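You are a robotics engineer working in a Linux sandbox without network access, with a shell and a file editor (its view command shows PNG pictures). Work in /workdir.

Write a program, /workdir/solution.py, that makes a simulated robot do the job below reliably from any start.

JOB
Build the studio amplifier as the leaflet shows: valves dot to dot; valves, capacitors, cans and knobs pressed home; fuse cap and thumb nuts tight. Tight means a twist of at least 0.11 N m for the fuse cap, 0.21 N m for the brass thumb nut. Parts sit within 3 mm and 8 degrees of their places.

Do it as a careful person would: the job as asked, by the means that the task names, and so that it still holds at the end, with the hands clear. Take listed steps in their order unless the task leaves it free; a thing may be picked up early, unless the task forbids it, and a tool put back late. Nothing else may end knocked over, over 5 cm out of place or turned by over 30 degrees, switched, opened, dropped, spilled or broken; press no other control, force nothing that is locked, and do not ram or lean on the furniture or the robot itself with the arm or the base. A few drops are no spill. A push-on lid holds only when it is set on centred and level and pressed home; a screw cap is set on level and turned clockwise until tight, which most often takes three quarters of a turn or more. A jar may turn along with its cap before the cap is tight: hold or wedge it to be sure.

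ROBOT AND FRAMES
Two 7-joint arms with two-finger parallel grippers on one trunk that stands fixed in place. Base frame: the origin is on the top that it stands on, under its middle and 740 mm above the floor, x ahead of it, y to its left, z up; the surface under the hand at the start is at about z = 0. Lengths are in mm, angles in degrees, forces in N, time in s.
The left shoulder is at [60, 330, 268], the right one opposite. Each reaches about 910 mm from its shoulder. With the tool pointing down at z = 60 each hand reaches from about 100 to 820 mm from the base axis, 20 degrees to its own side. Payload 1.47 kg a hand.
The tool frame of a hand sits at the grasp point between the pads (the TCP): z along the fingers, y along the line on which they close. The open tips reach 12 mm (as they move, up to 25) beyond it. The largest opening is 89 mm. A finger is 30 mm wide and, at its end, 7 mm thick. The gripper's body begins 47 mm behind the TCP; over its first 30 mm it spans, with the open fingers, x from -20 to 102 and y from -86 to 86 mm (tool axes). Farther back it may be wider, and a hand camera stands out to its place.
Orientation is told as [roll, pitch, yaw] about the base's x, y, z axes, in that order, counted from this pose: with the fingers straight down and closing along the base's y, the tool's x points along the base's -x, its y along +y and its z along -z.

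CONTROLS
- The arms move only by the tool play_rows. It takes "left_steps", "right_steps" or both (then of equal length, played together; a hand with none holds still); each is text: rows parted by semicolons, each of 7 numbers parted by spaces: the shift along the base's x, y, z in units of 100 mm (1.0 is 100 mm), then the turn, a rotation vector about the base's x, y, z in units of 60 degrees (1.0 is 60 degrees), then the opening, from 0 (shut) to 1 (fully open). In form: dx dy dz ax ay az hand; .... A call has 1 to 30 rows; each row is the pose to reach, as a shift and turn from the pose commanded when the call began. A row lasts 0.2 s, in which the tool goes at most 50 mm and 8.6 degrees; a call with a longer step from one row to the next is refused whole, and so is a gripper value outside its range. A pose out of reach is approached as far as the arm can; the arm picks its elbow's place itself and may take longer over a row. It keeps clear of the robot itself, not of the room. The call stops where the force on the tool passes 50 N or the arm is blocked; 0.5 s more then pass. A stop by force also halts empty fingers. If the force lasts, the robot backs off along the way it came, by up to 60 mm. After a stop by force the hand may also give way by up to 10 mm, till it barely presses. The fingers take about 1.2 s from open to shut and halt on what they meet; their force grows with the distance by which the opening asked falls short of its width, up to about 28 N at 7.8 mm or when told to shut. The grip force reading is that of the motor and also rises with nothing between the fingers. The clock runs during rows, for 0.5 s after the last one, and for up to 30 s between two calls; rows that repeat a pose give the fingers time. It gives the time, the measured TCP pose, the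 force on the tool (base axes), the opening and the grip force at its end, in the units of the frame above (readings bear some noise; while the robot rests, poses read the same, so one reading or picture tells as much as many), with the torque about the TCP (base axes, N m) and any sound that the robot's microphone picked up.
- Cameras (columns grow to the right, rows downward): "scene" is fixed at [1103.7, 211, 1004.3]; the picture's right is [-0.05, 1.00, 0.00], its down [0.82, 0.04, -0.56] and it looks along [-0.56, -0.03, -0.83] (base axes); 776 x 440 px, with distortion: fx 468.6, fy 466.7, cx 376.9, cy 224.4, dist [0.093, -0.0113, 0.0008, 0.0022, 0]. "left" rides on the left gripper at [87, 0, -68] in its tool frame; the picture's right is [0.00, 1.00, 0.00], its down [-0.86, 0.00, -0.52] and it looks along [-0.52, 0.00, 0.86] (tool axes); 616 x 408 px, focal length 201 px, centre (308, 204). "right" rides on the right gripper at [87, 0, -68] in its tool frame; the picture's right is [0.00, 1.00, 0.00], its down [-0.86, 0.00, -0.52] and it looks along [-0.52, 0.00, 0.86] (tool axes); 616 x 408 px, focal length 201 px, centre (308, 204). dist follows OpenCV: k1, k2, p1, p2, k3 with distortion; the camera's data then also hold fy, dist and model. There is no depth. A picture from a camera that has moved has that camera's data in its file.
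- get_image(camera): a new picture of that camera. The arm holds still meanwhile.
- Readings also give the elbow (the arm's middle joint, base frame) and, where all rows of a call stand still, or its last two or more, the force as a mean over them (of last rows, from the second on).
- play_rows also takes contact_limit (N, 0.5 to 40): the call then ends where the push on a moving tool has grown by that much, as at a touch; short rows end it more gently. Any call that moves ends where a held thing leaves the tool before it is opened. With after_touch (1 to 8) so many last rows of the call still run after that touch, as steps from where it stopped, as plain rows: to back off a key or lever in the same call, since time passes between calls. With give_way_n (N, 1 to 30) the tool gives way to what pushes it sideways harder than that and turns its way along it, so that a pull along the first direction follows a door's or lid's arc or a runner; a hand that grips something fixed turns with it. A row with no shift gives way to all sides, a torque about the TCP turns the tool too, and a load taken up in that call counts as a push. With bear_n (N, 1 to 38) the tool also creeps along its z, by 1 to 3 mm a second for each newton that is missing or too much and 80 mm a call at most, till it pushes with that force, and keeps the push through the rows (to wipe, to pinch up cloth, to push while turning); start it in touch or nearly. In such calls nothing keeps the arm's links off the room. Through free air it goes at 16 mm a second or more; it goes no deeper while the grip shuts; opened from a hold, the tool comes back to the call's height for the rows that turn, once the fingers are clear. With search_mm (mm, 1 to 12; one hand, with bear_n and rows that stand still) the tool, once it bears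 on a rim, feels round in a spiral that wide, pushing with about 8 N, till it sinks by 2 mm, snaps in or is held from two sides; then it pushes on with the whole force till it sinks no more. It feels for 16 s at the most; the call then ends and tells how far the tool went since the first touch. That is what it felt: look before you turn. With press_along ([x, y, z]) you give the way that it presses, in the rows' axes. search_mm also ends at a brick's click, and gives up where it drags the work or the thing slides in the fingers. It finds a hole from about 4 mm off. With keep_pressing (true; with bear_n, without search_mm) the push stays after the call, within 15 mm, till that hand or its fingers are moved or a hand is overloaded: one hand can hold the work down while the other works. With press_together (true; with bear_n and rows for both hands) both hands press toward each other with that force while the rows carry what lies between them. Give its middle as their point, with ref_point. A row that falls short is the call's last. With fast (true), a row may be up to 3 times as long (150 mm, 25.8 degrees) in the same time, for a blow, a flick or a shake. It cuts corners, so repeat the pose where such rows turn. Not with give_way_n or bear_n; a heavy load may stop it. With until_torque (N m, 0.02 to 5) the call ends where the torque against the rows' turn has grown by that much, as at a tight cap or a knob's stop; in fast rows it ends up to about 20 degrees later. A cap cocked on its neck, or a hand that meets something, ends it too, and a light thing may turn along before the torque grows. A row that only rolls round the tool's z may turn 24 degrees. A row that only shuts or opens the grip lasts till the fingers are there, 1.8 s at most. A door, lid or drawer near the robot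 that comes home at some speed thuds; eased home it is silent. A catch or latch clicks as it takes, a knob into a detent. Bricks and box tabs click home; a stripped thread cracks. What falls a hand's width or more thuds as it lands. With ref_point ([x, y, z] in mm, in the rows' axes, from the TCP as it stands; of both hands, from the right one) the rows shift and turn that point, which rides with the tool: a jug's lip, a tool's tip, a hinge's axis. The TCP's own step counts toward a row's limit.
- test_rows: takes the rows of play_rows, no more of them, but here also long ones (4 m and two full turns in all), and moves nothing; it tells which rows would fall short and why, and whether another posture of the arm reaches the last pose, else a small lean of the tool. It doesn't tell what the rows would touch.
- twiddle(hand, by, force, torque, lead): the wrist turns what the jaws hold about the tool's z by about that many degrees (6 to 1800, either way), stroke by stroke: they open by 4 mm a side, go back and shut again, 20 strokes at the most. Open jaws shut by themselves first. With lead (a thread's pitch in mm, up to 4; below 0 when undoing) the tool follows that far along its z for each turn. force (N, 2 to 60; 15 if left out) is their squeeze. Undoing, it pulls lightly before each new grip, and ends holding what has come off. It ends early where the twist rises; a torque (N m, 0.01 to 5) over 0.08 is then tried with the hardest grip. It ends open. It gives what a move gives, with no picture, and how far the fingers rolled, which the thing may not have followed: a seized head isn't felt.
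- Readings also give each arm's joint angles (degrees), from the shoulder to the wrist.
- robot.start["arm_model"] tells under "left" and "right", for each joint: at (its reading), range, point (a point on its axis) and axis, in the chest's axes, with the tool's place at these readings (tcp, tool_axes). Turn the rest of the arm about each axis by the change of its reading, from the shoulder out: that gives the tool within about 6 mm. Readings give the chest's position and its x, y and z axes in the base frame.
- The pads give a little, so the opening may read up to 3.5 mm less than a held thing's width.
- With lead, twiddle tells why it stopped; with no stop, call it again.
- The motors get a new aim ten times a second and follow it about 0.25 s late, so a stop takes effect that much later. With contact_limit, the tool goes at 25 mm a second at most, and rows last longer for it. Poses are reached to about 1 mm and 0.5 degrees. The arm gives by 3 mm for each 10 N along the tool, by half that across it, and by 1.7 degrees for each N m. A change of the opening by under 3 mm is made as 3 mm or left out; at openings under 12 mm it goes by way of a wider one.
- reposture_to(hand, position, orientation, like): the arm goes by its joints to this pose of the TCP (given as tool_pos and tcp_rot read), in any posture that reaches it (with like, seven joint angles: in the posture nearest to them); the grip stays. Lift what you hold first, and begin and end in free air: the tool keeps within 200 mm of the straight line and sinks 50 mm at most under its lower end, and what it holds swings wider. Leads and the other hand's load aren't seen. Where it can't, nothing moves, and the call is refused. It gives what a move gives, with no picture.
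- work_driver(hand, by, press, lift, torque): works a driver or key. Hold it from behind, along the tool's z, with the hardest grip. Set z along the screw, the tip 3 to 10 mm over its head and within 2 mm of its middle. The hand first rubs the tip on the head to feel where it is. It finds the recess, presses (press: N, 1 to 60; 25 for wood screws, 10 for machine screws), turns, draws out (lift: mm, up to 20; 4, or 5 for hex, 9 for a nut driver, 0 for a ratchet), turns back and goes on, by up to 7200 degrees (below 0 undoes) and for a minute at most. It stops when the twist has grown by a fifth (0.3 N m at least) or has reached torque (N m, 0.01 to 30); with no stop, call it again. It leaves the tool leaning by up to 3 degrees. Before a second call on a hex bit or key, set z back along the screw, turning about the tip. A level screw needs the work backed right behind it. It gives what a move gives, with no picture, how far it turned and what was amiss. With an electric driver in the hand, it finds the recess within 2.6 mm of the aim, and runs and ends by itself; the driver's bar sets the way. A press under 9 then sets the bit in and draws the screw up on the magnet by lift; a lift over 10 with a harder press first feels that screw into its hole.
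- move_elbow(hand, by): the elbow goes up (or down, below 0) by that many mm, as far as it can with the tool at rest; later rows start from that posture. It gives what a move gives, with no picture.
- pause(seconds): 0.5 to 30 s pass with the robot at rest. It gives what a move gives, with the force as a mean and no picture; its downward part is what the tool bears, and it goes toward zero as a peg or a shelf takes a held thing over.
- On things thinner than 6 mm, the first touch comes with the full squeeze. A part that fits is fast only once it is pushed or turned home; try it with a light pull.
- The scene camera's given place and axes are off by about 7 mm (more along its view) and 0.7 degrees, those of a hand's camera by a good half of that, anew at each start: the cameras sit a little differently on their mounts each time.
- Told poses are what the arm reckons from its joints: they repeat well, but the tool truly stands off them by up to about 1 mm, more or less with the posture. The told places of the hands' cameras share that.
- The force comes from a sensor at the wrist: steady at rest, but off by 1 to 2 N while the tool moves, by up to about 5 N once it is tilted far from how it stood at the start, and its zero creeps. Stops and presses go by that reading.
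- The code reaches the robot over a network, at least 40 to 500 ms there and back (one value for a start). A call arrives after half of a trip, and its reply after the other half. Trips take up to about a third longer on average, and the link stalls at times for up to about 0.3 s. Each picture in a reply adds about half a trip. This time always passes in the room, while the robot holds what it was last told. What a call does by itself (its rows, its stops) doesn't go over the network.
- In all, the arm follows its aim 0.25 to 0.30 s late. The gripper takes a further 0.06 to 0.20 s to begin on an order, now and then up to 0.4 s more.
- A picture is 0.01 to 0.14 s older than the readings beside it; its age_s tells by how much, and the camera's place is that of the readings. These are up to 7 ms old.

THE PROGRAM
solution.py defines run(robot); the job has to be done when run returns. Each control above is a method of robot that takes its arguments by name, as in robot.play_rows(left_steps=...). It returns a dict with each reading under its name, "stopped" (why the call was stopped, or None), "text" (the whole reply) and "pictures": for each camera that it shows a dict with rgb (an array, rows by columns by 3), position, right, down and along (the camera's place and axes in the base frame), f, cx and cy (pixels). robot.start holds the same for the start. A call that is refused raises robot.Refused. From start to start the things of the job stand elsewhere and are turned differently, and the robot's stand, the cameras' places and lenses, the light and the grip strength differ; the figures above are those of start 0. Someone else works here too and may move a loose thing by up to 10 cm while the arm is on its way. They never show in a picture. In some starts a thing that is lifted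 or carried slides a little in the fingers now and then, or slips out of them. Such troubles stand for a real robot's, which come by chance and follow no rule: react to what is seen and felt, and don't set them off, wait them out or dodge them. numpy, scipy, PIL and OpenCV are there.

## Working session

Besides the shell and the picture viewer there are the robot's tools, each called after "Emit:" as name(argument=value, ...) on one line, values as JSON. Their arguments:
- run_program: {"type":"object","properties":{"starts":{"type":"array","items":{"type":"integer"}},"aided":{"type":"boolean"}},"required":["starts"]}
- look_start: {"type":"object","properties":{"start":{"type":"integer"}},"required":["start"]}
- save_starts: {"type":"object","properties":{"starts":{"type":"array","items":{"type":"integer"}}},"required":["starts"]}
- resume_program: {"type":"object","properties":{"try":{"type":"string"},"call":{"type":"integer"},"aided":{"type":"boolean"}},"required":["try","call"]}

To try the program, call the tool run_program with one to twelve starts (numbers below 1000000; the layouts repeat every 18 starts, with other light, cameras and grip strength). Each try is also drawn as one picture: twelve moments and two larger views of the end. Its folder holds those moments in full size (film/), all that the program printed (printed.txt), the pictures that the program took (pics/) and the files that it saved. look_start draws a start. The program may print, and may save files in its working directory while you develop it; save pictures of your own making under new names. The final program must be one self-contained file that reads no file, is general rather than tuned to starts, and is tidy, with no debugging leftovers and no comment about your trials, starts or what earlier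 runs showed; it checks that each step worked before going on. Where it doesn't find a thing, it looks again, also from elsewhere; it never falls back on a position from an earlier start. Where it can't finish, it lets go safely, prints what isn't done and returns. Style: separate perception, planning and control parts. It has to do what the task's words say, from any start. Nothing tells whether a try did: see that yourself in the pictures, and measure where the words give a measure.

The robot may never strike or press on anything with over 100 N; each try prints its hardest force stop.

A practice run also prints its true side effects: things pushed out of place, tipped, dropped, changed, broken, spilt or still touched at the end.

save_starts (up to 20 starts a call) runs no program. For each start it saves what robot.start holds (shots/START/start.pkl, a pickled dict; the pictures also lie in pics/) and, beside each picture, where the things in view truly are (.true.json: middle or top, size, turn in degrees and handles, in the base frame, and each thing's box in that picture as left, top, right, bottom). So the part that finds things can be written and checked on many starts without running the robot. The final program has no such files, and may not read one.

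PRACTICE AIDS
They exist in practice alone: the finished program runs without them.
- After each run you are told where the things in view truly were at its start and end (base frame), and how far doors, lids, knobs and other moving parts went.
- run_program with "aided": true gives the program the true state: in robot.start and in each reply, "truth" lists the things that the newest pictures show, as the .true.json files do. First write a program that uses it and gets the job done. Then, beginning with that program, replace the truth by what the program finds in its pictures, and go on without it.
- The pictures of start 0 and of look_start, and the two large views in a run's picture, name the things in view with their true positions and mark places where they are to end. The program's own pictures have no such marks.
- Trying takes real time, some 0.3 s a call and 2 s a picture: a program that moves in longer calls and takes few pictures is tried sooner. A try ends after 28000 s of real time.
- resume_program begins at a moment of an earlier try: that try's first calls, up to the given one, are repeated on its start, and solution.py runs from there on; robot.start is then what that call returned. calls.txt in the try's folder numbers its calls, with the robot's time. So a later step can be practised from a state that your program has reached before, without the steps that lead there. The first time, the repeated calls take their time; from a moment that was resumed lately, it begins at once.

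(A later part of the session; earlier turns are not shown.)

```bash
cd /workdir; cat src/60_planning.py src/65_grasps.py
```

```text
# ======================================================================================================================
# Planning: reach and paths
# ======================================================================================================================

class Linkage:
    """An arm's joints, worked out for many postures at once."""

    def __init__(self, model, chest):
        self.zero, self.range = np.array(model["at"]), np.array(model["range"])
        self.points, self.axes = np.array(model["point"]) + chest, unit(model["axis"])
        self.tool = pose_of(np.array(model["tcp"]) + chest, Rotation.from_matrix(np.array(model["tool_axes"]).T).as_matrix())
        self.roll = np.sign(self.axes[6] @ self.tool[:3, 2])

    def forward(self, joints):
        """Tool poses, and a point on each joint's axis with its direction."""
        chain, points, axes = np.tile(np.eye(4), (len(joints), 1, 1)), [], []
        for point, axis, angles in zip(self.points, self.axes, (joints - self.zero).T):
            points.append(chain[:, :3, :3] @ point + chain[:, :3, 3])
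            axes.append(chain[:, :3, :3] @ axis)
            link = np.tile(np.eye(4), (len(joints), 1, 1))
            link[:, :3, :3] = Rotation.from_rotvec(np.radians(angles)[:, None] * axis).as_matrix()
            link[:, :3, 3] = point - link[:, :3, :3] @ point
            chain = chain @ link
        return chain @ self.tool, np.stack(points, axis=1), np.stack(axes, axis=1)

    def solve(self, joints, goals, rounds, elbow_up=False):
        """Postures near the given ones that reach the goals, and by how much (mm) they miss."""
        limits = self.range + (4, -4)
        limits[3] = (36, 177)                           # keeps the elbow from folding or stretching all the way
        for done in range(rounds + 1):
            tools, points, axes = self.forward(joints)
            twist = Rotation.from_matrix(goals[:, :3, :3] @ tools[:, :3, :3].transpose(0, 2, 1)).as_rotvec()
            error = np.hstack([(goals[:, :3, 3] - tools[:, :3, 3]) / 300, twist])
            if done == rounds or (not elbow_up and np.abs(error).max() < 1e-3):
                break
            slope = np.concatenate([np.cross(axes, tools[:, None, :3, 3] - points) / 300, axes], axis=2)
            if elbow_up:
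                slope[:, 2] = 0
            gram = slope.transpose(0, 2, 1) @ slope + 2e-3 * np.eye(6)
            step = (slope @ np.linalg.solve(gram, error[..., None]))[..., 0]
            joints = joints + np.degrees(step) / np.maximum(1, np.abs(step).max(axis=1) / 0.5)[:, None]
            if elbow_up:
                joints[:, 6] = wrap(joints[:, 6])
                limits[6] = (-180, 180)
            joints = np.clip(joints, *limits.T)
        return joints, 300 * norm(error)

    def posture_for(self, goals):
        """The posture with the elbow up for each goal, and whether it reaches the goal with room to spare."""
        goals = np.asarray(goals)
        wrist = goals[:, :3, 3] - 200 * goals[:, :3, 2] - self.points[0]
        joints = np.tile([0.0, -10, 0, 80, 0, 80, 0], (len(goals), 1))
        joints[:, 0] = bearing(wrist.T) * np.sign(self.axes[0, 2])
        local = self.forward(joints)[0][:, :3, :3].transpose(0, 2, 1) @ goals[:, :3, :3]
        joints[:, 6] = self.roll * np.degrees(np.arctan2(local[:, 1, 0] - local[:, 0, 1], local[:, 0, 0] + local[:, 1, 1]))
        joints, miss = self.solve(joints, goals, 14, elbow_up=True)
        easy = (np.abs(joints[:, 6]) < 165) & (np.abs(joints[:, 4]) < 150) & (joints[:, 5] > 15)
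        return joints, (miss < 1) & easy & (self.shoulder_gap(goals) > 0)

    def shoulder_gap(self, tools):
        """How far the hand's camera and the wrist stay from the shoulders' uprights, beyond what the robot insists on."""
        own, other = self.points[0, :2], self.points[0, :2] * (1, -1)
        camera, wrist = (tools[:, :2, :3] @ point + tools[:, :2, 3] for point in (CAMERA_IN_TOOL, -200 * Z))
        return np.min([norm(camera - own) - 165, norm(wrist - own) - 165, norm(camera - other) - 175, norm(wrist - other) - 192], axis=0)

    def forearm_clearance(self, joints, solids):
        points = self.forward(joints)[1]
        along = np.linspace(0, 1, 7)[:, None]
        forearm = points[:, None, 3] * (1 - along) + points[:, None, 5] * along
        return clearance([solid for solid in solids if solid not in COLUMNS], forearm, 80).min(axis=1) - 55


@lru_cache(maxsize=None)
def hand_skin(opening):
    """Points on the fingers and on the rest of the hand, in the tool's frame."""
    fingers = finger_solids(opening)
    return (np.concatenate([solid.skin(7) for solid in fingers[:6]]),
            np.concatenate([solid.skin(11 if solid.half[2] < 30 else 18) for solid in fingers[6:] + HAND_SOLIDS]))


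def hand_clearance(tools, opening, solids, load=()):
    """For each tool pose, the room round the hand and round what it holds (solids in the tool's frame)."""
    tools = np.asarray(tools)
    fingers, body = hand_skin(round(opening))
    points = np.concatenate([body, fingers, *(solid.skin(9) for solid in load)])
    room = clearance(solids, points @ tools[:, :3, :3].transpose(0, 2, 1) + tools[:, None, :3, 3], 30)
    room[:, :len(body)] -= 3
    return room.min(axis=1)


def glide(start, goal, stride, swing, long_way=False, round_about=None):
    """Evenly spaced poses from after the start to the goal, turning about the vertical by the short or the long way,
    along a straight line or an arc round a point."""
    yaw = wrap(heading_of(goal) - heading_of(start))
    if long_way:
        yaw -= np.copysign(360, yaw)
    rest = rotation_vector(start[:3, :3].T @ turn(Z, -yaw) @ goal[:3, :3])
    centre = np.zeros(3) if round_about is None else round_about
    near, far = start[:3, 3] - centre, goal[:3, 3] - centre
    arc = 0 if round_about is None else bearing(far) - bearing(near)
    far = turn(Z, -arc) @ far
    length = np.hypot(norm(far - near), np.radians(arc) * max(norm(near[:2]), norm(far[:2])))
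    count = max(1, int(np.ceil(max(length / stride, np.hypot(yaw, norm(rest)) / swing))))
    return [pose_of(centre + turn(Z, share * arc) @ (near + share * (far - near)),
                    turn(Z, share * yaw) @ start[:3, :3] @ Rotation.from_rotvec(share * rest, degrees=True).as_matrix())
            for share in np.arange(1, count + 1) / count]


def lifted(linkage, tool, height):
    """The pose raised to a height, and drawn toward the shoulder or pushed from it if it is out of reach there."""
    top = shifted(tool, max(0, height - tool[2, 3]) * Z)
    inward = unit((linkage.points[0] - top[:3, 3]) * (1, 1, 0))
    options = [shifted(top, distance * inward) for distance in (0, 20, -30, 45, -60, 80, -100, 120)]
    return options[int(np.argmax(linkage.posture_for(options)[1]))]


def plan_path(linkage, joints, start, goal, opening, solids, load, lowest=0.0):
    """Legs of poses from start to goal that keep clear of the solids and that the arm can follow, or None."""
    def routes():
        if lowest <= min(start[2, 3], goal[2, 3]):
            yield [goal]
        for height in max(start[2, 3], goal[2, 3], lowest) + np.array([0, 50, 110, 190]):
            yield [lifted(linkage, start, height), lifted(linkage, goal, height), goal]

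    needed = min(14, hand_clearance([start, goal], opening, solids, load).min() - 1.5)
    for corners in routes():
        for long_way in (False, True):
            legs = [glide(here, there, 22, 9, long_way and abs(wrap(heading_of(there) - heading_of(here))) > 1,
                          linkage.points[0])
                    for here, there in zip([start] + corners, corners) if not np.allclose(here, there)]
            poses = [pose for leg in legs for pose in leg]
            if not poses:
                return []
            postures = follow(linkage, joints, poses)
            gaps = linkage.shoulder_gap(np.array([start, *poses]))
            if postures is not None and gaps.min() > min(-8, gaps[0] - 2):
                if (linkage.forearm_clearance(postures, solids).min() > 0
                        and hand_clearance(poses, opening, solids, load).min() >= needed):
                    return legs
                break
    return None


def follow(linkage, joints, poses):
    """The postures that the arm takes along these poses, or None if it falls short."""
    postures = [np.array([joints], float)]
    for pose in poses:
        posture, miss = linkage.solve(postures[-1], pose[None], 4)
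        if miss[0] > 8:
            return None
        postures.append(posture)
    return np.concatenate(postures[1:])


def camera_on(target, distance, heading, elevation, lean=None):
    """The tool pose whose camera looks at the target along this heading, down by this elevation."""
    sight = turn(Z, heading) @ turn(Y, elevation) @ X
    axes = tool_axes(heading, 90 - elevation - CAMERA_TILT if lean is None else lean)
    return pose_of(target - distance * sight - axes @ CAMERA_IN_TOOL, axes)


def first_free(linkage, tools, opening, solids, room=15, load=()):
    """The first of these tool poses that the arm can take with this much room, or None."""
    if len(tools):
        joints, reachable = linkage.posture_for(tools)
        for tool in np.array(tools)[reachable & (linkage.forearm_clearance(joints, solids) > 12)]:
            if hand_clearance([tool], opening, solids, load)[0] >= room:
                return tool
    return None


def fanned(angle, step, count):
    """An angle, followed by its neighbours on either side."""
    return angle + step * np.array(sorted(range(-count, count + 1), key=abs))


def overviews(centre, heading, distance):
    """Poses from which a hand's camera sees the surroundings of a point, the best first."""
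    return [camera_on(centre, distance, angle, elevation, lean)
            for elevation, lean in ((66, 0), (75, 0), (70, -10), (66, 14), (84, -10)) for angle in fanned(heading, 15, 2)]


def close_ups(point, heading, solids):
    """Poses from which a hand's camera sees a point from nearby and aslant, the best first."""
    options = [(abs(angle - heading) / 15 + abs(elevation - 47) / 8 + (distance - 165) / 25 + aside / 25,
                camera_on(point, distance, angle, elevation, 90 - elevation - aside))
               for angle, elevation, distance, aside in product(fanned(heading, 18, 4), (37, 47, 57, 68), (165, 205, 250), (8, 30))]
    tools = np.array([tool for _, tool in sorted(options, key=lambda option: option[0])])
    eyes = tools[:, :3, :3] @ CAMERA_IN_TOOL + tools[:, :3, 3]
    return tools[free_range(solids, point, eyes) > norm(eyes - point)]

# ======================================================================================================================
# Planning: grasps and places
# ======================================================================================================================

SPINS = np.arange(0, 360, 10)
ANY_WAY, EITHER_WAY, ONE_WAY = tuple(SPINS), (0, 180), (0,)
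STANDOFF = 85.0


@dataclass
class Handling:
    """How a kind of part is held and put in. Clear, strands, seat and home are heights of its foot over the bench."""
    hold: float              # the height on the part at which the pads take it
    inset: float             # how far the fingertips reach past that point
    lean: int                # how far the tool may lean while it puts the part in
    turns: tuple             # the ways round in which it fits
    clear: float             # nothing of its socket is higher than this
    strands: float           # where it stops if it misses the socket
    seat: float              # how far the hand takes it down
    home: float              # where it ends
    snaps: bool = False      # whether it has to be pressed home
    torque: float = 0.0      # the twist (N m) to which it is screwed down
    thread: int = 0          # about how far it turns on its way from seat to home


HANDLING = {KNOB: Handling(12, 8, 30, ONE_WAY, 66, 66, 53, 53, snaps=True),
            FUSE: Handling(32, 7, 30, ANY_WAY, 77, 77, 57, 52),
            CAP: Handling(17, 9, 30, ANY_WAY, 90, 77, 73, 68, torque=0.2, thread=1080),
            CAPACITOR: Handling(68, 16, 0, EITHER_WAY, 50, 50, 37, 37, snaps=True),
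            DRIVER: Handling(57, 16, 0, ONE_WAY, 59, 50, 36, 36, snaps=True),
            CAN: Handling(56, 16, 20, EITHER_WAY, 116, 59, 50, 50, snaps=True),
            OUTPUT: Handling(79, 19, 0, ONE_WAY, 50, 50, 36, 36, snaps=True),
            RECTIFIER: Handling(75, 17, 0, ONE_WAY, 50, 50, 36, 36, snaps=True),
            GUARD: Handling(13, 7.5, 20, EITHER_WAY, 170, 164, 153, 150),
            NUT: Handling(11, 6, 20, ANY_WAY, 183, 183, 177.5, 171, torque=0.32, thread=2100)}


@dataclass
class Place:
    """Where a part is to be put, in the frame of a fixture, with heights of its foot as in Handling."""
    fixture: Fixture
    at: tuple
    turns: tuple
    clear: float
    strands: float
    seat: float
    axes: np.ndarray = field(default_factory=lambda: np.eye(3))

    def pose(self, height, angle=0):
        return self.fixture.pose @ pose_of((*self.at, height), turn(Z, angle) @ self.axes)

    def beside(self, shift):
        return replace(self, at=self.at + (shift @ self.fixture.pose[:3, :3])[:2])

    def takes(self, height):
        """Whether a part whose foot is at this height has found its way in."""
        return self.seat == self.strands or height < max(self.seat + 2.5, (self.seat + self.strands) / 2)


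def socket_for(kind, at, bench):
    handling = HANDLING[kind]
    return Place(bench.chassis, at, handling.turns, handling.clear, handling.strands, handling.seat)


@dataclass
class Grasp:
    side: str
    grip: np.ndarray         # the tool's pose in the part's frame
    opening: float
    place: Place
    cost: float


def grip_on(kind, spin, pitch=0, retreat=0.0, lower=0.0):
    if kind is KNOB:
        spin = (spin // 45 + 0.5) * 45                               # the pads lie on two of its eight flats
    handling, axes = HANDLING[kind], tool_axes(spin, pitch)
    return pose_of((handling.hold - lower) * Z - (fingertip(kind.width) - handling.inset + retreat) * axes[:, 2], axes)


def backed(tools, distance):
    """Tool poses moved as nearly upward as they can go without the pads touching what lies between them."""
    tools = np.array(tools)
    closing = tools[..., :3, 1]
    tools[..., :3, 3] += distance * unit(Z - closing[..., 2:] * closing)
    return tools


def tightness(linkage, tools, width, slack, solids):
    """How tight it is to come down to each tool pose and move the fingers there; infinite where it can't be done."""
    joints, fine = linkage.posture_for(np.concatenate([tools, backed(tools, STANDOFF)]))
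    fine = fine.reshape(2, -1).all(axis=0) & (linkage.forearm_clearance(joints[:len(tools)], solids) > 5)
    room = np.full(len(tools), 10.0)
    for opening, rise in [(width, 0), *product([width + slack], (0, 9, 35, 65))]:
        if fine.any():
            found = hand_clearance(backed(tools[fine], rise), opening, solids)
            room[fine] = np.minimum(room[fine], found if rise else 10)
            fine[fine] = found >= (2.5 if rise else 1.2)
    return np.where(fine, (10 - room) ** 2 / 6, np.inf)


def turning(starts, ends):
    """A small cost for each turn of the hand from one pose to another."""
    return abs(wrap(bearing(ends[..., :3, 1].T) - bearing(starts[..., :3, 1].T))).T / 120


def picking_costs(part, linkage, solids, pitch, lower, slack):
    """Grips from all sides of a part, as deep as the ground allows, and how hard it is to take it by each."""
    kind, slant = part.kind, np.radians(pitch)
    cost = np.zeros(len(SPINS))
    if kind is GUARD:
        cost[SPINS % 180 != 0] = np.inf
    elif kind.marked_on("side") and part.upright:
        cost = 6 * ramp(abs(wrap(SPINS - 90)), 20, 70) ** 2          # keeps the dot in the camera's sight
    picks = part.pose @ np.array([grip_on(kind, spin, pitch) for spin in SPINS])
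    roll = abs(picks[:, 2, 1])
    cost += np.where((picks[:, 2, 2] < -0.3) & (roll < 0.52), 30 * roll, np.inf)
    usable = np.isfinite(cost)
    for retreat in np.arange(0, HANDLING[kind].inset + 7.5 * abs(np.sin(slant)) - 3.5 * abs(np.cos(slant)), 2.0):
        grips = np.array([grip_on(kind, spin, pitch, retreat, lower) for spin in SPINS])
        total = cost + retreat / 8
        if usable.any():
            total[usable] += tightness(linkage, part.pose @ grips[usable], kind.width, slack, solids)
        if np.isfinite(total).any() or not usable.any():
            break
    return grips, total


def plan_grasp(part, places, pitches, linkages, solids, lowerings=(0,)):
    """The easiest grasp by which the part can be taken and put in one of the places, or None.
    The linkages are given by side, the preferred arm first."""
    ideal, best = 0 if part.axis[2] > 0.5 else 50, None
    choices = [(8 * rank + abs(abs(pitch) - ideal) / 3 + lower / 6 + (14 - slack) / 2, side, pitch, lower, slack)
               for (rank, side), pitch, lower, slack in product(enumerate(linkages), pitches, lowerings, (14, 7))]
    for prior, side, pitch, lower, slack in sorted(choices):
        if not places or best and prior >= best.cost:
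            break
        grips, cost = picking_costs(part, linkages[side], solids, pitch, lower, slack)
        for failed in part.failed:
            cost[[side == failed.side and pose_gap(grip, failed.grip) < 45 for grip in grips]] = np.inf
        for spot in places:
            if prior + cost.min() + 1 >= (best.cost if best else np.inf):
                break
            seats = spot.pose(spot.seat) @ grips
            ends = (np.arange(len(SPINS))[:, None] + np.array(spot.turns) // 10) % len(SPINS)
            seat_cost, needed = np.full(len(SPINS), np.inf), np.unique(ends[np.isfinite(cost)])
            seat_cost[needed] = tightness(linkages[side], seats[needed], part.kind.width, 9, solids)
            total = prior + cost + (seat_cost[ends] + turning((part.pose @ grips)[:, None], seats[ends])).min(axis=1)
            if total.min() < (best.cost if best else np.inf):
                best = Grasp(side, grips[total.argmin()], part.kind.width + slack, spot, total.min())
    return best


def room_beside(kind, pose, solids):
    """How much room there would be beside a part that rests at this pose."""
    points = np.concatenate([solid.placed(pose).skin(14) for solid in kind.solids])
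    above = [solid for solid in solids if solid.skin(400)[:, 2].max() > points[:, 2].min() + 3]
    return clearance(above, points, 80).min()


def standing_places(part, bench, shoulder):
    """Free places on its tray where a part can be stood upright: holes for a capacitor's two pins, else flat spots."""
    kind, tray, solids = part.kind, bench.tray_of(part.kind), bench.solids(without=part)
    flats = [at for at in product([0] if kind is GUARD else range(-72, 73, 36), range(-108, 109, 36))
             if all(norm(np.subtract(at, hole)) > 24 for hole in tray.holes)]
    spots, seat = (tray.holes, TRAY_TOP - kind.sunk) if kind is CAPACITOR else (flats, TRAY_TOP)
    places = [Place(tray, at, EITHER_WAY if kind is GUARD else ANY_WAY, TRAY_TOP, TRAY_TOP, seat) for at in spots]

    def awkwardness(spot):
        crowding = max(0, 60 - room_beside(kind, spot.pose(TRAY_TOP), solids))
        return np.inf if crowding > 46 else 4 * crowding + abs(norm(spot.pose(0)[:2, 3] - shoulder[:2]) - 450)

    costs = [awkwardness(spot) for spot in places]
    return [places[i] for i in np.argsort(costs)[:7] if np.isfinite(costs[i])]


def lying_places(part, bench, linkage):
    """Clear places on or between the fixtures where a part can be laid down so that it is easy to stand up."""
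    kind, tray, solids = part.kind, bench.trays[VALVE_TRAY], bench.obstacles(without=part)
    corners = np.concatenate([fixture.solids[0].skin(400) for fixture in bench.fixtures])
    hull = cv2.convexHull(unplace(tray.pose, corners)[:, :2].astype(np.float32))
    places = []
    for x, y, yaw in product(range(-90, 800, 20), range(-200, 200, 20), range(0, 360, 45)):
        ends = np.array([x, y, 0]) + np.outer(np.linspace(0.2, 0.8, 3) * kind.height, spokes(yaw))
        if min(cv2.pointPolygonTest(hull, tuple(end[:2]), True) for end in ends) > 5:
            levels = bench.ground(place(tray.pose, ends))
            if levels.min() == levels.max() < PLATE:
                places.append(Place(tray, (x, y), ONE_WAY, *[levels[0] + kind.radius] * 3, turn(Z, yaw) @ turn(Y, 90)))
    places.sort(key=lambda spot: norm(spot.pose(0)[:3, 3] - part.middle))
    grip, chosen = grip_on(kind, 0, 50, HANDLING[kind].inset + 16 - kind.radius), []
    for spot in places[:2000]:
        pose = spot.pose(spot.seat)
        if len(chosen) < 40 and all(pose_gap(pose, other.pose(other.seat)) > 35 for other in chosen):
            if room_beside(kind, pose, solids) > 18 and tightness(linkage, (pose @ grip)[None], kind.width, 14, solids)[0] < 8:
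                chosen.append(spot)
    return chosen


def plan_move(part, socket, bench, linkages):
    """The grasp that takes a part to its socket, or else to a place from which that is easier; None if there is none."""
    solids, side, lean = bench.obstacles(without=part), next(iter(linkages)), HANDLING[part.kind].lean
    return (part.upright and plan_grasp(part, [socket], range(-lean, lean + 1, 10), linkages, solids)
            or plan_grasp(part, standing_places(part, bench, SHOULDERS[side]), range(-70, 71, 10), linkages, solids)
            or plan_grasp(part, lying_places(part, bench, linkages[side]), range(-135, 136, 15), linkages, solids,
                          np.arange(0, max(1, HANDLING[part.kind].hold - 28), 13)))


def plan_turn(linkage, tool, load, spot, solids):
    """Which way round to put a held part in a place, or None if no way leaves room for the hand."""
    seats = np.array([spot.pose(spot.seat + 2, angle) @ inverse(load.pose) for angle in spot.turns])
    cost = tightness(linkage, seats, load.kind.width, 7, solids) + turning(tool, seats)
    return spot.turns[int(cost.argmin())] if np.isfinite(cost.min()) else None


def turning_room(linkage, joints, tool, centre, way, opening, solids):
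    """How far a hand can turn about the vertical through a point: anticlockwise for way 1, clockwise for -1."""
    angles = way * np.arange(10, 301, 10)
    tools = np.array([swung(tool, turn(Z, angle), centre) for angle in angles])
    rolled = -linkage.roll * way * joints[6] + abs(angles)
    free = linkage.posture_for(tools)[1] & (rolled < 155) & (hand_clearance(backed(tools, 4), opening, solids) > 4)
    return 10 * int(np.argmin(np.append(free, False)))


def nearest_side(point):
    return min(SHOULDERS, key=lambda side: norm(SHOULDERS[side] - point))


def rest_pose(side):
    outward = np.sign(SHOULDERS[side][1])
    return pose_of((470, outward * 620, 420), tool_axes(-outward * 30))


def showing_poses(side, roll):
    """Poses high over the bench in which a hand points what it holds toward the other arm's side."""
    toward = -90 * np.sign(SHOULDERS[side][1])
    return [spun(pose_of((x, -toward * 0.7, 450), tool_axes(toward * share, 55)), roll)
            for x, share in product((470, 540, 400), (1, 0.8))]


def facing_poses(part):
    """Poses from which a hand's camera sees the foot and the upper side of a part that the other hand shows."""
    return [camera_on(place(part.pose, 8 * Z), distance, angle, elevation, 90 - elevation - 12)
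            for distance, elevation, angle in product((135, 160), (0, 10), fanned(bearing(part.axis), 12, 1))]
```

```bash
cd /workdir; cat src/70_control.py src/75_scout.py
```

```text
# ======================================================================================================================
# Control: the hands
# ======================================================================================================================

TRAVEL_HEIGHT, RESTING_HEIGHT = 230.0, 400.0
SIDE_GIVE = 0.2              # mm by which a hand is steered for each newton that pushes it sideways
SPLAY = 0.19                 # mm by which a hand moves away from its shoulder for each newton that it bears


class Setback(Exception):
    """A step did not go as planned; looking again and retrying may mend it."""


class Impasse(Setback):
    """A step did not go as planned, and retrying would only do harm."""


class Hand:
    """One arm with its gripper and camera. Rows are reckoned from the pose that was last measured."""

    def __init__(self, robot, side):
        self.robot, self.side = robot, side
        self.linkage = Linkage(robot.start["arm_model"][side], np.array(robot.start["chest position"]))
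        self.mount = Mount()
        self.reading = robot.start
        self.order = min(1.0, self.opening / FULL_OPENING)
        self.load = None         # the part in the fingers, in the tool's frame
        self.taken = None        # the load as it was taken, or as it came to rest after it slid
        self.snapped = False     # whether the load has been heard to snap home
        self.idle_twist = 0.0    # what the wrist reads while the load hangs free

    def value(self, name):
        return np.array(self.reading[f"{self.side}_{name}"], float)

    @property
    def pose(self):
        axes = Rotation.from_euler("xyz", self.value("tcp_rot"), degrees=True).as_matrix() @ FINGERS_DOWN
        return pose_of(self.value("tool_pos"), axes)

    @property
    def joints(self):
        return self.value("joint angles")

    @property
    def opening(self):
        return float(self.value("width"))

    @property
    def twist(self):
        """The torque on the tool about the vertical."""
        return self.value("wrist_torque")[2] - self.idle_twist

    @property
    def held(self):
        return replace(self.load, pose=self.pose @ self.load.pose)

    @property
    def foot_height(self):
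        return self.held.pose[2, 3]

    @property
    def cargo(self):
        return self.load.solids if self.load else []

    @property
    def solids(self):
        """The room that the arm takes up."""
        points = self.linkage.forward(self.joints[None])[1][0]
        links = [Solid.rod(points[1], points[3], 60), Solid.rod(points[3], points[5], 55)]
        return links + [solid.placed(self.pose) for solid in HAND_SOLIDS + finger_solids(self.opening) + self.cargo]

    @property
    def resting(self):
        return self.off(rest_pose(self.side)) < 20

    def holds(self, kind):
        return 0.6 * kind.width < self.opening < kind.width + 3.5

    def off(self, goal):
        return pose_gap(self.pose, goal)

    def call(self, control, **arguments):
        try:
            reply = getattr(self.robot, control)(**arguments)
        except self.robot.Refused as refusal:
            raise Setback(f"the robot refused a move: {refusal}") from None
        self.reading = {**self.reading, **reply}
        return reply

    def play(self, poses, opening=None, **options):
        """Plays the poses as rows, in as many calls as it takes; returns the last reply."""
        if opening is not None:
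            self.order = float(np.clip(opening / FULL_OPENING, 0, 1))
        origin, poses = self.pose, list(poses)
        while True:
            rows = []
            for pose in poses[:30]:
                twist = rotation_vector(pose[:3, :3] @ origin[:3, :3].T)
                if norm(twist) > 152:
                    break
                rows.append([*(pose[:3, 3] - origin[:3, 3]) / 100, *twist / 60, self.order])
            text = ";".join(" ".join(f"{number:.5f}" for number in row) for row in rows)
            reply = self.call("play_rows", **{f"{self.side}_steps": text}, **options)
            self.snapped |= "heard: snap" in reply["text"]
            if self.load and "left the tool" in reply["text"]:
                self.grip(0)
            if self.load and not self.holds(self.load.kind):
                raise Setback(f"the {self.load.kind.name} slipped out of the fingers")
            origin, poses = poses[len(rows) - 1], poses[len(rows):]
            if reply["stopped"] or not poses:
                return reply

    def line(self, goal, stride=30):
        if self.play(glide(self.pose, goal, stride, 8))["stopped"]:
            raise Setback("the hand was stopped on its way")

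    def settle(self, goal, within=0.3):
        for _ in range(2):
            if self.off(goal) > within:
                self.line(goal)

    def touch(self, goal, force, stride=3):
        """Moves toward a pose till something pushes back with this force; tells whether something did."""
        return bool(self.play(glide(self.pose, goal, stride, 8), contact_limit=force)["stopped"])

    def tare(self):
        self.idle_twist = self.value("wrist_torque")[2]

    def search(self, force, reach):
        """Bears down and feels round for a way in; tells whether there was one."""
        return bool(self.play([self.pose] * 3, bear_n=force, press_along=[0, 0, -1], search_mm=reach)["stopped"])

    def nestle(self, force):
        """Bears down, giving way to whatever guides the load."""
        self.play([self.pose] * 8, bear_n=force, press_along=[0, 0, -1], give_way_n=2)

    def push(self, force, axes):
        """Bears straight down with this force, steering so that the arm's own give puts no side load on the work."""
        felt, outward = self.value("contact_force"), unit((self.pose[:3, 3] - SHOULDERS[self.side]) * (1, 1, 0))
        aside = SIDE_GIVE * felt * (1, 1, 0) - SPLAY * (force - felt[2]) * outward
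        self.play([pose_of(self.pose[:3, 3] + aside, axes)] * 4, bear_n=force, press_along=[0, 0, -1])

    def roll(self, centre, angle, step=20, **options):
        """Turns about the vertical through a point; tells whether something stopped it."""
        tool = self.pose
        if angle_between(tool[:3, 2], -Z) > 1.5 or norm((tool[:3, 3] - centre)[:2]) > 4:
            step = min(step, 8)
        angles = np.linspace(0, angle, int(np.ceil(abs(angle) / step)) + 1)[1:]
        return len(angles) > 0 and bool(self.play([swung(tool, turn(Z, a), centre) for a in angles], **options)["stopped"])

    def withdraw(self, distance=STANDOFF):
        self.line(backed(self.pose, distance), 20)

    def grip(self, opening):
        self.play([self.pose], opening)

    def take(self, load):
        """Shuts the fingers on a part, given in the tool's frame; tells whether they have it."""
        self.grip(0)
        if self.holds(load.kind):
            self.load, self.taken, self.snapped = load, load.pose, False
        return self.load is not None

    def reorient(self, angle):
        """Takes note that the load is turned by this much about its axis from what was thought."""
        self.load.pose, self.taken, self.load.oriented = spun(self.load.pose, angle), spun(self.taken, angle), True

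    def release(self, slack=9):
        self.load = None
        self.grip(self.opening + slack)

    def sweep(self, legs, opening=None):
        """Runs quickly through the legs of a planned path, resting at its corners."""
        rows = [pose for leg in legs for pose in [*leg[1:-1:2], leg[-1], leg[-1]]]
        if rows and self.play(rows, opening, fast=True)["stopped"]:
            raise Setback("the hand was stopped on its way")

    def reposture(self, goal):
        """Goes to a pose in free air in the posture with the elbow up; tells whether the arm found a way."""
        orientation = Rotation.from_matrix(goal[:3, :3] @ FINGERS_DOWN).as_euler("xyz", degrees=True)
        try:
            self.call("reposture_to", hand=self.side, position=goal[:3, 3].tolist(), orientation=orientation.tolist(),
                      like=self.linkage.posture_for([goal])[0][0].tolist())
        except Setback:
            return False
        return True

    def path_to(self, goal, solids, opening=None, lowest=0.0):
        width = max(self.opening, opening or 0)
        return plan_path(self.linkage, self.joints, self.pose, goal, width, solids, self.cargo, lowest)

    def unwind(self, goal, solids):
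        """Goes up, and by its joints to a pose high over a goal."""
        top, high = (lifted(self.linkage, pose, RESTING_HEIGHT) for pose in (self.pose, goal))
        legs = self.path_to(top, solids)
        if legs is None:
            self.touch(top, 8, stride=5)
        else:
            self.sweep(legs)
        if self.pose[2, 3] > RESTING_HEIGHT - 80 and not self.reposture(high) and self.reposture(rest_pose(self.side)):
            self.reposture(high)

    def travel(self, goal, solids, opening, lowest):
        """Goes round or over the solids to a pose in free air, changing the arm's posture on the way if need be."""
        for again in (False, True):
            legs = self.path_to(goal, solids, opening, lowest)
            if again or legs is None or abs(self.joints[2]) > 35:
                self.unwind(goal, solids)
                legs = self.path_to(goal, solids, opening, lowest)
            if legs is None:
                raise Setback("there is no clear way for the hand")
            self.sweep(legs, opening)
            if self.off(goal) < 8 and (again or abs(self.joints[2]) < 65):
                return
        raise Setback("the arm falls short")

    def view(self, picture=None):
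        picture = picture or self.call("get_image", camera=self.side)["pictures"][self.side]
        blind = [solid.placed(self.pose) for solid in finger_solids(self.opening) + HAND_SOLIDS[:2]]
        return View(picture, self.mount, blind)


class Arms:
    """The two hands, kept clear of the things on the bench and of each other."""

    def __init__(self, robot, bench):
        self.hands, self.bench = {side: Hand(robot, side) for side in SHOULDERS}, bench

    def other(self, hand):
        return next(other for other in self.hands.values() if other is not hand)

    def obstacles(self, hand):
        return self.bench.obstacles() + self.other(hand).solids

    def use(self, side):
        """A hand, once the other one is out of its way."""
        self.park(self.other(self.hands[side]))
        return self.hands[side]

    def park(self, hand):
        if not hand.resting:
            hand.travel(rest_pose(hand.side), self.obstacles(hand), None, RESTING_HEIGHT)

    def go(self, hand, goal, opening=None):
        """Takes a hand to a pose: straight there if that is nearly above or below it, else high over the bench."""
        hop = pose_gap(shifted(hand.pose, (goal[2, 3] - hand.pose[2, 3]) * Z), goal) < 25
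        hand.travel(goal, self.obstacles(hand), opening, RESTING_HEIGHT if hand.resting else 0 if hop else TRAVEL_HEIGHT)

    def look(self, hand, tools, floor=0.0):
        """A view from the first of these poses that the hand can get to above this floor, or None."""
        solids = [*self.obstacles(hand), Solid.box((-200, -900, -50), (1200, 900, floor))]
        opening = hand.opening if hand.load else FULL_OPENING
        tool = first_free(hand.linkage, tools, opening, solids, load=hand.cargo)
        if tool is None:
            return None
        try:
            self.go(hand, tool, None if hand.load else opening)
        except Setback:
            if hand.load:
                raise
            return None
        view = hand.view()
        view.blind += hand.held.solids if hand.load else []
        return view


# ======================================================================================================================
# Control: looking
# ======================================================================================================================

TALLEST_LOOSE = 140.0


class Scout:
    """Takes the hands' cameras to where there is something to see, and keeps the bench up to date."""

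    def __init__(self, arms, bench):
        self.arms, self.bench = arms, bench

    def look_round(self, hand, centre, distance, spread=0 * X):
        """Views of a place from all round."""
        away = bearing(centre - SHOULDERS[hand.side])
        shots = [(40, 0, 0), (110, 1, 40), (180, 0, -20), (250, -1, 40), (320, 0, 0)]
        views = [self.arms.look(hand, overviews(centre + aside * spread, away + heading, distance + further), TALLEST_LOOSE)
                 for heading, aside, further in shots]
        return [view for view in views if view]

    def survey(self, pictures):
        """Finds the chassis, the trays and the parts, and learns how the hands' cameras sit."""
        bench, scene = self.bench, View(pictures["scene"], Mount())
        guess = spot_chassis([scene, *(hand.view(pictures[side]) for side, hand in self.arms.hands.items())])
        sides = ["right", "left"]
        for side in sides * 2:
            hand = self.arms.use(side)
            views = self.locate_chassis(hand, guess, calibrate=True)
            guess = bench.chassis.pose
            hand.mount.white, scene.mount.white = white_of(bench.chassis, views), white_of(bench.chassis, [scene])
            for model, poses in spot_trays([*views, scene], bench.solids()).items():
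                if model not in bench.trays and nearest_side(poses[0][:3, 3]) == side:
                    self.survey_tray(hand, model, poses, views)
            if len(bench.trays) == len(STOCK) and side == sides[-1]:
                return
        raise Setback("the trays are not to be seen")

    def locate_chassis(self, hand, guess, calibrate=False):
        """Finds the chassis near a guess, or else anywhere ahead; returns the views that show it."""
        for ahead in ((450, 0), (450, 250), (450, -250), (650, 0)):
            pose = pose_of((*ahead, 0)) if guess is None else guess
            views = self.look_round(hand, place(pose, PLATE * Z), 300, 50 * pose[:3, 0])
            if guess is not None and len(views) > 2:
                error = hand.mount.error
                fit = fit_fixture(CHASSIS.at(guess), views, [], 10, calibrate)
                if fit.support > 0.45:
                    self.bench.chassis = self.bench.chassis or CHASSIS.at(fit.pose)
                    self.bench.chassis.pose = fit.pose
                    return views
                hand.mount.error = error
            guess = spot_chassis(views)
        raise Setback("the chassis is not to be seen")

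    def survey_tray(self, hand, model, guesses, views):
        bench = self.bench
        views = views + self.look_round(hand, place(guesses[0], TRAY_TOP * Z), 330)
        bench.trays[model] = fit_tray(model, guesses, views, bench.solids())

        def beside_chassis(points):
            level = bench.ground(points)
            return np.where(level < PLATE, level, -100)

        for part in find_parts(STOCK[model], views, bench.solids(), bench.trays[model].pose[:3, 3], 300, beside_chassis):
            bench.add(part)

    def take_stock(self, near=()):
        """Makes sure of the doubtful parts, and looks for the missing ones: at the given places, then further out."""
        bench = self.bench
        for part in [part for part in bench.loose if not part.examined and (part.score < 0.22 or not part.upright)]:
            self.examine(part)
        middles = [bench.tray_of(kind).pose[:3, 3] for kind in bench.missing[:1]] + [bench.chassis.pose[:3, 3]]
        for centre in [*near, *middles, *(middle + 220 * out for middle in middles for out in spokes([0, 90, 180, 270]))]:
            if not bench.missing:
                return
            centre = centre * (1, 1, 0)
            views = self.look_round(self.arms.use(nearest_side(centre)), centre + TRAY_TOP * Z, 300)
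            for part in find_parts(3 * bench.missing, views, bench.solids(), centre, 220, bench.ground) if views else []:
                if part.kind in bench.missing:
                    bench.add(part)
                    self.examine(part)

    def examine(self, part):
        """Looks at a loose part closely from three sides, and strikes it off if it is not there."""
        kind, solids = part.kind, self.bench.solids(without=part)
        point = place(part.pose, (30 if kind.marked_on("side") and part.upright else kind.height / 2) * Z)
        views = []
        for side in sorted(SHOULDERS, key=lambda side: side != nearest_side(self.bench.tray_of(kind).pose[:3, 3])):
            if len(views) < 2 and 200 < norm((SHOULDERS[side] - point)[:2]) < 950:
                hand, away = self.arms.use(side), bearing(point - SHOULDERS[side])
                shots = (self.arms.look(hand, close_ups(point, away + heading, solids), TALLEST_LOOSE) for heading in (-115, 0, 115))
                views += [view for view in shots if view]
        seen = fit_part(part, views, solids, 3) if views else part
        if seen.score < kind.shows:
            self.bench.loose.remove(part)
            return False
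        part.pose, part.score, part.examined = seen.pose, seen.score, True
        if views and part.upright and kind.marked_on("side", "top"):
            angle = read_mark(part, views, solids)
            part.pose, part.oriented = spun(part.pose, angle or 0), angle is not None
        return True

    def confirm(self, part, view):
        """Brings a loose part up to date from a view; False if the view does not show it there."""
        kind, solids = part.kind, self.bench.solids(without=part)
        seen = fit_part(part, [view], solids, 2.5 if part.upright else 1)
        if seen.score < kind.shows * (0.6 if part.examined else 1):
            return False
        if part.upright and kind.marked_on("side", "top"):
            angle = read_mark(seen, [view], solids, 40 if kind.keyed and part.oriented else 180)
            if angle is not None and (abs(angle) > 14 or not part.oriented):
                seen.pose, part.oriented = spun(seen.pose, angle), True
        part.pose = seen.pose
        return True

    def check_load(self, hand, view):
        """Brings the held part up to date from a view of its own hand."""
        load, solids = hand.load, self.bench.solids()
        pads = place(hand.pose, (fingertip(hand.opening) - 8) * Z)
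        seen, slid = fit_held(Part(load.kind, hand.pose @ hand.taken), hand.pose, pads, view, solids)
        if seen.score < 0.6 * load.kind.shows:
            return False
        load.pose = inverse(hand.pose) @ seen.pose
        if slid:
            hand.taken = load.pose
        if load.kind.marked_on("side", "top"):
            angle = read_mark(seen, [view], solids, 25 if load.oriented else 180)
            if angle is not None and (abs(angle) > 7 or not load.oriented):
                hand.reorient(angle)
            elif angle is not None and load.kind.keyed:
                load.pose = spun(load.pose, angle / 2)
        return True

    def read_pointer(self, hand, knob):
        """By how much a knob between a hand's open fingers is turned from the pose given for it."""
        view, solids = hand.view(), self.bench.solids()
        return read_mark(fit_part(knob, [view], solids, 2), [view], solids, 60) or 0

    def line_up(self, hand, fixture, doubt, sidestep=0):
        """Sees the held part and the fixture below it, stepping aside to look past a large part.
        False if the fixture does not show where it was."""
        tool, views = hand.pose, [hand.view()]
        self.check_load(hand, views[0])
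        views[0].blind += hand.held.solids
        if sidestep:
            views += filter(None, [self.arms.look(hand, [shifted(tool, way * sidestep * tool[:3, 1])]) for way in (1, -1)])
            self.arms.go(hand, tool)
        fit = fit_fixture(fixture, views, self.bench.solids(), doubt)
        found = fit.support > 0.35 and fit.count > 60
        if found:
            fixture.pose = fit.pose
        return found

    def read_key(self, hand):
        """Shows the held part to the other hand's camera, side after side, till it is known which way round it is."""
        arms, other = self.arms, self.arms.other(hand)
        for roll in (0, 100, -100):
            tool = first_free(hand.linkage, showing_poses(hand.side, roll), hand.opening, arms.obstacles(hand), load=hand.cargo)
            if tool is not None:
                arms.go(hand, tool)
                view = arms.look(other, facing_poses(hand.held))
                arms.park(other)
                angle = read_mark(hand.held, [view], []) if view else None
                if angle is not None:
                    return hand.reorient(angle)
```

```bash
cd /workdir; cat src/80_fitter.py src/90_job.py
```

```text
# ======================================================================================================================
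# Control: handling the parts
# ======================================================================================================================

TRIAL_FORCE, FULL_FORCE = 18, 37
PECKS = [(0, 0, 0), (2.5, 0, 0), (-2.5, 0, 0), (0, 0, 7), (0, 0, -7),      # ahead, aside and turned
         (1.2, 2.2, 0), (-1.2, -2.2, 0), (1.2, -2.2, 0), (-1.2, 2.2, 0)]


class Fitter:
    """Takes parts from where they are and puts them in their sockets."""

    def __init__(self, arms, scout, bench):
        self.arms, self.scout, self.bench = arms, scout, bench
        self.source = None       # the part that was last picked up, as it lay before

    def fit(self, kind, at):
        """Puts a part of this kind in its socket, by way of a tray if it has to be taken anew."""
        socket, handling = socket_for(kind, at, self.bench), HANDLING[kind]
        for _ in range(5):
            hand, spot = self.fetch(kind, socket)
            if spot is socket:
                break
            self.put_down(hand, spot)
        else:
            raise Setback(f"the {kind.name} cannot be taken so that it fits")
        if kind.keyed and not hand.load.oriented:
            self.scout.read_key(hand)
        if handling.snaps:
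            self.press_in(hand, socket)
        else:
            self.set_in(hand, socket)
            if handling.torque:
                self.screw_down(hand, socket)
            hand.release()
        self.bench.fitted.append(Part(kind, pose_of((*at, handling.home))))
        with suppress(Setback):
            hand.withdraw()

    def fetch(self, kind, socket):
        """Picks up a part of this kind; returns the hand that has it and the place to which it can take it."""
        for _ in range(6):
            part, grasp = self.choose(kind, socket)
            hand, planned = self.arms.use(grasp.side), part.pose
            try:
                self.arms.go(hand, backed(planned @ grasp.grip, STANDOFF), grasp.opening)
                if not self.scout.confirm(part, hand.view()):
                    if not self.scout.examine(part):
                        self.scout.take_stock([part.middle])
                elif pose_gap(planned @ grasp.grip, part.pose @ grasp.grip) < 6:
                    self.pick(hand, part, grasp)
                    return hand, grasp.place
            except Setback:
                part.failed += (grasp,)
                raise
        raise Setback(f"the {kind.name} is never where it was seen")

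    def choose(self, kind, socket):
        """The part of this kind to take, and the grasp for it: one that is in the way, else one that is easy to take."""
        bench = self.bench
        home = nearest_side(bench.tray_of(kind).pose[:3, 3])
        linkages = {side: self.arms.hands[side].linkage for side in sorted(SHOULDERS, key=lambda side: side != home)}
        parts = [part for part in bench.loose if part.kind is kind]
        for part in sorted(parts, key=lambda part: (bench.ground(part.middle[None])[0] < PLATE, not part.upright)):
            if not part.examined and kind.marked_on("side", "top") and not self.scout.examine(part):
                self.scout.take_stock([part.middle])
                raise Setback(f"the {kind.name} was not where it had been seen")
            grasp = plan_move(part, socket, bench, linkages)
            if grasp:
                return part, grasp
        for part in parts:
            part.failed = ()
        raise Setback(f"no {kind.name} can be got at")

    def pick(self, hand, part, grasp):
        tool = part.pose @ grasp.grip
        hand.line(backed(tool, STANDOFF - 15))
        if abs(hand.opening - grasp.opening) > 3:
            hand.grip(grasp.opening)
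        if hand.touch(tool, 6, stride=5) and hand.off(tool) > 2:
            part.examined, part.score = False, 0
            raise Setback(f"the hand met something on its way to the {part.kind.name}")
        hand.settle(tool, 0.8)
        if not hand.take(replace(part, pose=inverse(grasp.grip), examined=part.examined and part.upright, failed=())):
            hand.grip(grasp.opening)
            part.examined, part.score = False, 0
            raise Setback(f"the fingers missed the {part.kind.name}")
        self.bench.loose.remove(part)
        self.source = part
        hand.line(shifted(hand.pose, STANDOFF * Z), 15)

    def aim(self, hand, spot, height, angle):
        """The tool's pose that has the held part's foot at this height over its place."""
        return spot.pose(height, angle) @ inverse(hand.load.pose)

    def bring(self, hand, spot):
        """Carries the held part high over its place and makes sure of that; returns which way round it goes in."""
        low = spot.seat + STANDOFF
        high = max(low, *(shape.pose[2, 3] + shape.half[2] + 15 for shape in spot.fixture.shapes))
        for _ in range(3):
            solids = self.arms.obstacles(hand)
            angle = plan_turn(hand.linkage, hand.pose, hand.load, spot, solids)
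            if angle is None:
                raise Setback(f"there is no room to put the {hand.load.kind.name} in as it is held")
            tools = [self.aim(hand, spot, height, angle) for height in np.linspace(low, high, 4)]
            self.arms.go(hand, tools[max(np.flatnonzero(hand.linkage.posture_for(tools)[1]), default=0)])
            planned = self.aim(hand, spot, spot.seat, angle)
            found = self.scout.line_up(hand, spot.fixture, 6, sidestep=58 * (hand.load.kind is GUARD))
            if not found and spot.fixture is self.bench.chassis:
                self.scout.locate_chassis(hand, spot.fixture.pose)
            elif pose_gap(planned, self.aim(hand, spot, spot.seat, angle)) < 7:
                break
        if HANDLING[hand.load.kind].torque and spot.fixture is self.bench.chassis:
            back = turning_room(hand.linkage, hand.joints, planned, spot.pose(0)[:3, 3], 1, hand.opening + 9, solids)
            hand.roll(hand.held.pose[:3, 3], back)
            angle += back
        return angle

    def lower(self, hand, spot, angle):
        """Lines the held part up by sight just over its place, and lowers it till it touches."""
        if hand.touch(self.aim(hand, spot, spot.clear + 9, angle), 6, stride=5):
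            raise Setback(f"something is in the {hand.load.kind.name}'s way")
        self.scout.line_up(hand, spot.fixture, 2)
        hand.settle(self.aim(hand, spot, spot.clear + 6, angle))
        hand.tare()
        if spot.clear - spot.strands < 30 or not hand.touch(self.aim(hand, spot, spot.strands + 8, angle), 3, stride=5):
            hand.touch(self.aim(hand, spot, spot.seat - 3, angle), 3)

    def raise_off(self, hand, spot):
        """Lifts the held part off its place; tells whether it came away freely."""
        return not hand.touch(shifted(hand.pose, (spot.clear + 9 - hand.foot_height) * Z), 10, stride=5)

    def set_in(self, hand, spot):
        """Sets the held part in a place that takes it without force."""
        angle = self.bring(hand, spot)
        for _ in range(3):
            self.lower(hand, spot, angle)
            if not spot.takes(hand.foot_height) and hand.load.kind is GUARD:
                hand.nestle(6)
            if not spot.takes(hand.foot_height):
                hand.search(8, 3)
            if spot.takes(hand.foot_height):
                return angle
            self.raise_off(hand, spot)
        raise Setback(f"the {hand.load.kind.name} finds no way in")

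    def put_down(self, hand, spot):
        angle = self.set_in(hand, spot)
        self.bench.loose.append(replace(hand.load, pose=spot.pose(spot.seat, angle)))
        hand.release(12)
        hand.withdraw()

    def press(self, hand, socket, foot, sunk=False):
        """Presses harder and harder on a part whose foot is this far below the hand, turning it the way its key urges.
        The full force is used only once the part sinks; tells whether it did."""
        axes, start, force = hand.pose[:3, :3], hand.pose[2, 3], 3
        for _ in range(14):
            force = min(force + 5, FULL_FORCE if sunk else TRIAL_FORCE)
            hand.push(force, axes)
            height = hand.pose[2, 3] - foot
            sunk = sunk or start - hand.pose[2, 3] > 3.5 or socket.takes(height)
            stalled = force == (FULL_FORCE if sunk else TRIAL_FORCE) and abs(hand.twist) < (0.15 if sunk else 0.06)
            if hand.snapped or stalled or height < socket.seat - 4:
                break
            axes = turn(Z, np.clip((3.5 if sunk else 10) * hand.twist, -1.3, 1.3)) @ axes
        hand.push(2, axes)
        return sunk

    def press_in(self, hand, socket):
        """Presses the held part home, trying a little to the side or turned if it finds no way in."""
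        kind, angle = hand.load.kind, self.bring(hand, socket)
        for ahead, aside, turned in PECKS:
            self.lower(hand, socket.beside(turn(Z, heading_of(hand.pose)) @ (ahead, aside, 0)), angle + turned * kind.keyed)
            sunk = hand.snapped or self.press(hand, socket, hand.pose[2, 3] - hand.foot_height)
            if sunk and not hand.snapped:
                self.scout.check_load(hand, hand.view())
            if hand.snapped or sunk and socket.takes(hand.foot_height - 2) or not self.raise_off(hand, socket):
                break
        else:
            hand.load.examined = hand.load.oriented = False
            raise Setback(f"the {kind.name} finds no way in")
        standing = Part(kind, socket.pose(max(hand.foot_height, socket.seat), angle), examined=True)
        hand.release()
        if not hand.snapped:
            self.bench.loose.append(standing)
            self.press_on(hand, kind, socket)
            self.bench.loose.remove(standing)
        elif kind is KNOB:
            self.true_up(hand, Part(kind, socket.pose(socket.seat)))

    def press_on(self, hand, kind, socket):
        """Presses with the shut fingers on a part that stands in its socket."""
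        def tips_at(height):
            return pose_of(socket.pose(height + kind.height)[:3, 3] - fingertip(0) * hand.pose[:3, 2], hand.pose[:3, :3])

        hand.withdraw(60)
        hand.line(tips_at(socket.strands + 15))
        hand.grip(0)
        hand.tare()
        hand.touch(tips_at(socket.seat - 3), 3)
        foot = tips_at(socket.seat)[2, 3] - socket.seat
        self.press(hand, socket, foot, sunk=True)
        if not hand.snapped and abs(hand.pose[2, 3] - foot - socket.seat) > 1.5:
            raise Setback(f"the {kind.name} does not go home")

    def true_up(self, hand, knob):
        """Turns a knob that has been pressed home till its pointer stands right."""
        centre = knob.pose[:3, 3]
        for _ in range(2):
            error = self.scout.read_pointer(hand, knob)
            if abs(error) < 5.5:
                return
            spin = heading_of(inverse(spun(knob.pose, error)) @ hand.pose)
            hand.roll(centre, 22.5 - spin % 45)
            hand.grip(0)
            hand.roll(centre, -error, 2, until_torque=0.25)
            hand.release()

    def screw_down(self, hand, socket):
        """Turns the held part clockwise, stroke by stroke, till it has been felt to be tight twice running."""
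        kind, solids = hand.load.kind, self.arms.obstacles(hand)
        handling, centre = HANDLING[kind], (socket.pose(0)[:3, 3] + hand.held.pose[:3, 3]) / 2 * (1, 1, 0)
        turned = stops = 0
        for _ in range(40):
            room, before = turning_room(hand.linkage, hand.joints, hand.pose, centre, -1, kind.width + 9, solids), hand.pose
            stopped = hand.roll(centre, -room, 8 if stops else 20, bear_n=4, until_torque=handling.torque)
            turned += (heading_of(before) - heading_of(hand.pose) + 30) % 360 - 30
            cocked = stopped and turned < handling.thread / 2
            if cocked:
                hand.roll(centre, 60)
                turned -= 60
            stops = stops + 1 if stopped and not cocked else 0
            if stops == 2:
                return
            if turned > 1.3 * handling.thread + 400:
                break
            height = np.interp(turned, (0, handling.thread), (handling.seat, handling.home))
            centre = self.shift_grip(hand, centre + height * Z, 60 if stops else 300, solids) * (1, 1, 0)
        if hand.touch(shifted(hand.pose, 12 * Z), 9):
            hand.release()
            raise Impasse(f"the {kind.name} does not come tight")
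        self.source.examined = hand.load.examined = False
        raise Setback(f"the {kind.name} does not take the thread")

    def shift_grip(self, hand, foot, most, solids):
        """Lets go of a part that stands on its thread, turns back and takes it again; returns where it was felt."""
        kind = hand.load.kind
        hand.release()
        tool = pose_of(foot) @ grip_on(kind, heading_of(hand.pose))
        hand.line(shifted(tool, 3 * Z))
        back = min(most, turning_room(hand.linkage, hand.joints, tool, foot, 1, kind.width + 9, solids))
        hand.roll(foot, back, 23)
        hand.settle(swung(tool, turn(Z, back), foot), 0.7)
        before = hand.pose
        if not hand.take(Part(kind, inverse(grip_on(kind, 0)))):
            hand.grip(kind.width + 9)
            raise Setback(f"the {kind.name} is gone from its thread")
        closing = before[:3, 1]
        return foot + closing * (closing @ (hand.pose[:3, 3] - foot)) * 0.7

    def recover(self):
        """After a setback, frees the hands and finds out where things are."""
        for hand in self.arms.hands.values():
            if hand.load and not hand.holds(hand.load.kind):
                lost, hand.load = hand.held.middle, None
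                hand.withdraw(max(TRAVEL_HEIGHT - hand.pose[2, 3], 10))
                self.scout.take_stock([lost, self.source.middle])
            elif hand.load:
                self.put_back(hand)
            elif hand.pose[2, 3] < TRAVEL_HEIGHT - 40:
                hand.withdraw()
        self.scout.take_stock()

    def put_back(self, hand):
        """Stands the held part on its tray, or else lays it where it came from."""
        bench, part = self.bench, self.source
        hand.line(shifted(hand.pose, max(200 - hand.foot_height, 0) * Z), 15)
        self.scout.check_load(hand, hand.view())
        for spot in standing_places(hand.held, bench, SHOULDERS[hand.side]):
            if plan_turn(hand.linkage, hand.pose, hand.load, spot, self.arms.obstacles(hand)) is not None:
                return self.put_down(hand, spot)
        tool = part.pose @ inverse(hand.load.pose)
        self.arms.go(hand, shifted(tool, STANDOFF * Z))
        hand.touch(shifted(tool, -2 * Z), 3, stride=4)
        bench.loose.append(Part(part.kind, hand.held.pose, score=0))
        hand.release(12)
        hand.withdraw()


# ======================================================================================================================
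# The job
# ======================================================================================================================

STEPS = [*((KNOB, at) for at in SHAFTS),
         (FUSE, FUSE_HOLDER), (CAP, FUSE_HOLDER),
         *((CAPACITOR, at) for at in CAPACITOR_SOCKETS),
         *((DRIVER, at) for at in DRIVER_SOCKETS),
         *((CAN, at) for at in DRIVER_SOCKETS),
         (RECTIFIER, RECTIFIER_SOCKET), *((OUTPUT, at) for at in reversed(OUTPUT_SOCKETS)),
         (GUARD, (0, 0)),
         *((NUT, at) for at in POSTS)]
ATTEMPTS = 5


def persist(step, recover):
    """Does a step, recovering from setbacks and trying again; tells whether it was done."""
    for attempt in range(ATTEMPTS):
        try:
            if attempt:
                recover()
            step()
            return True
        except Setback as setback:
            print(f"Setback: {setback}.")
            if isinstance(setback, Impasse):
                break
    return False


def run(robot):
    bench = Bench()
    arms = Arms(robot, bench)
    scout = Scout(arms, bench)
    fitter = Fitter(arms, scout, bench)
    undone = list(STEPS)
    if persist(lambda: scout.survey(robot.start["pictures"]), lambda: None) and persist(scout.take_stock, lambda: None):
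        while undone and persist(lambda: fitter.fit(*undone[0]), fitter.recover):
            undone.pop(0)
    for hand in arms.hands.values():
        if hand.load:
            persist(fitter.recover, lambda: None)
        persist(lambda: arms.park(hand), hand.withdraw)
    print("Not done: " + ", ".join(kind.name for kind, _ in undone) + "." if undone else "The amplifier is built.")
```

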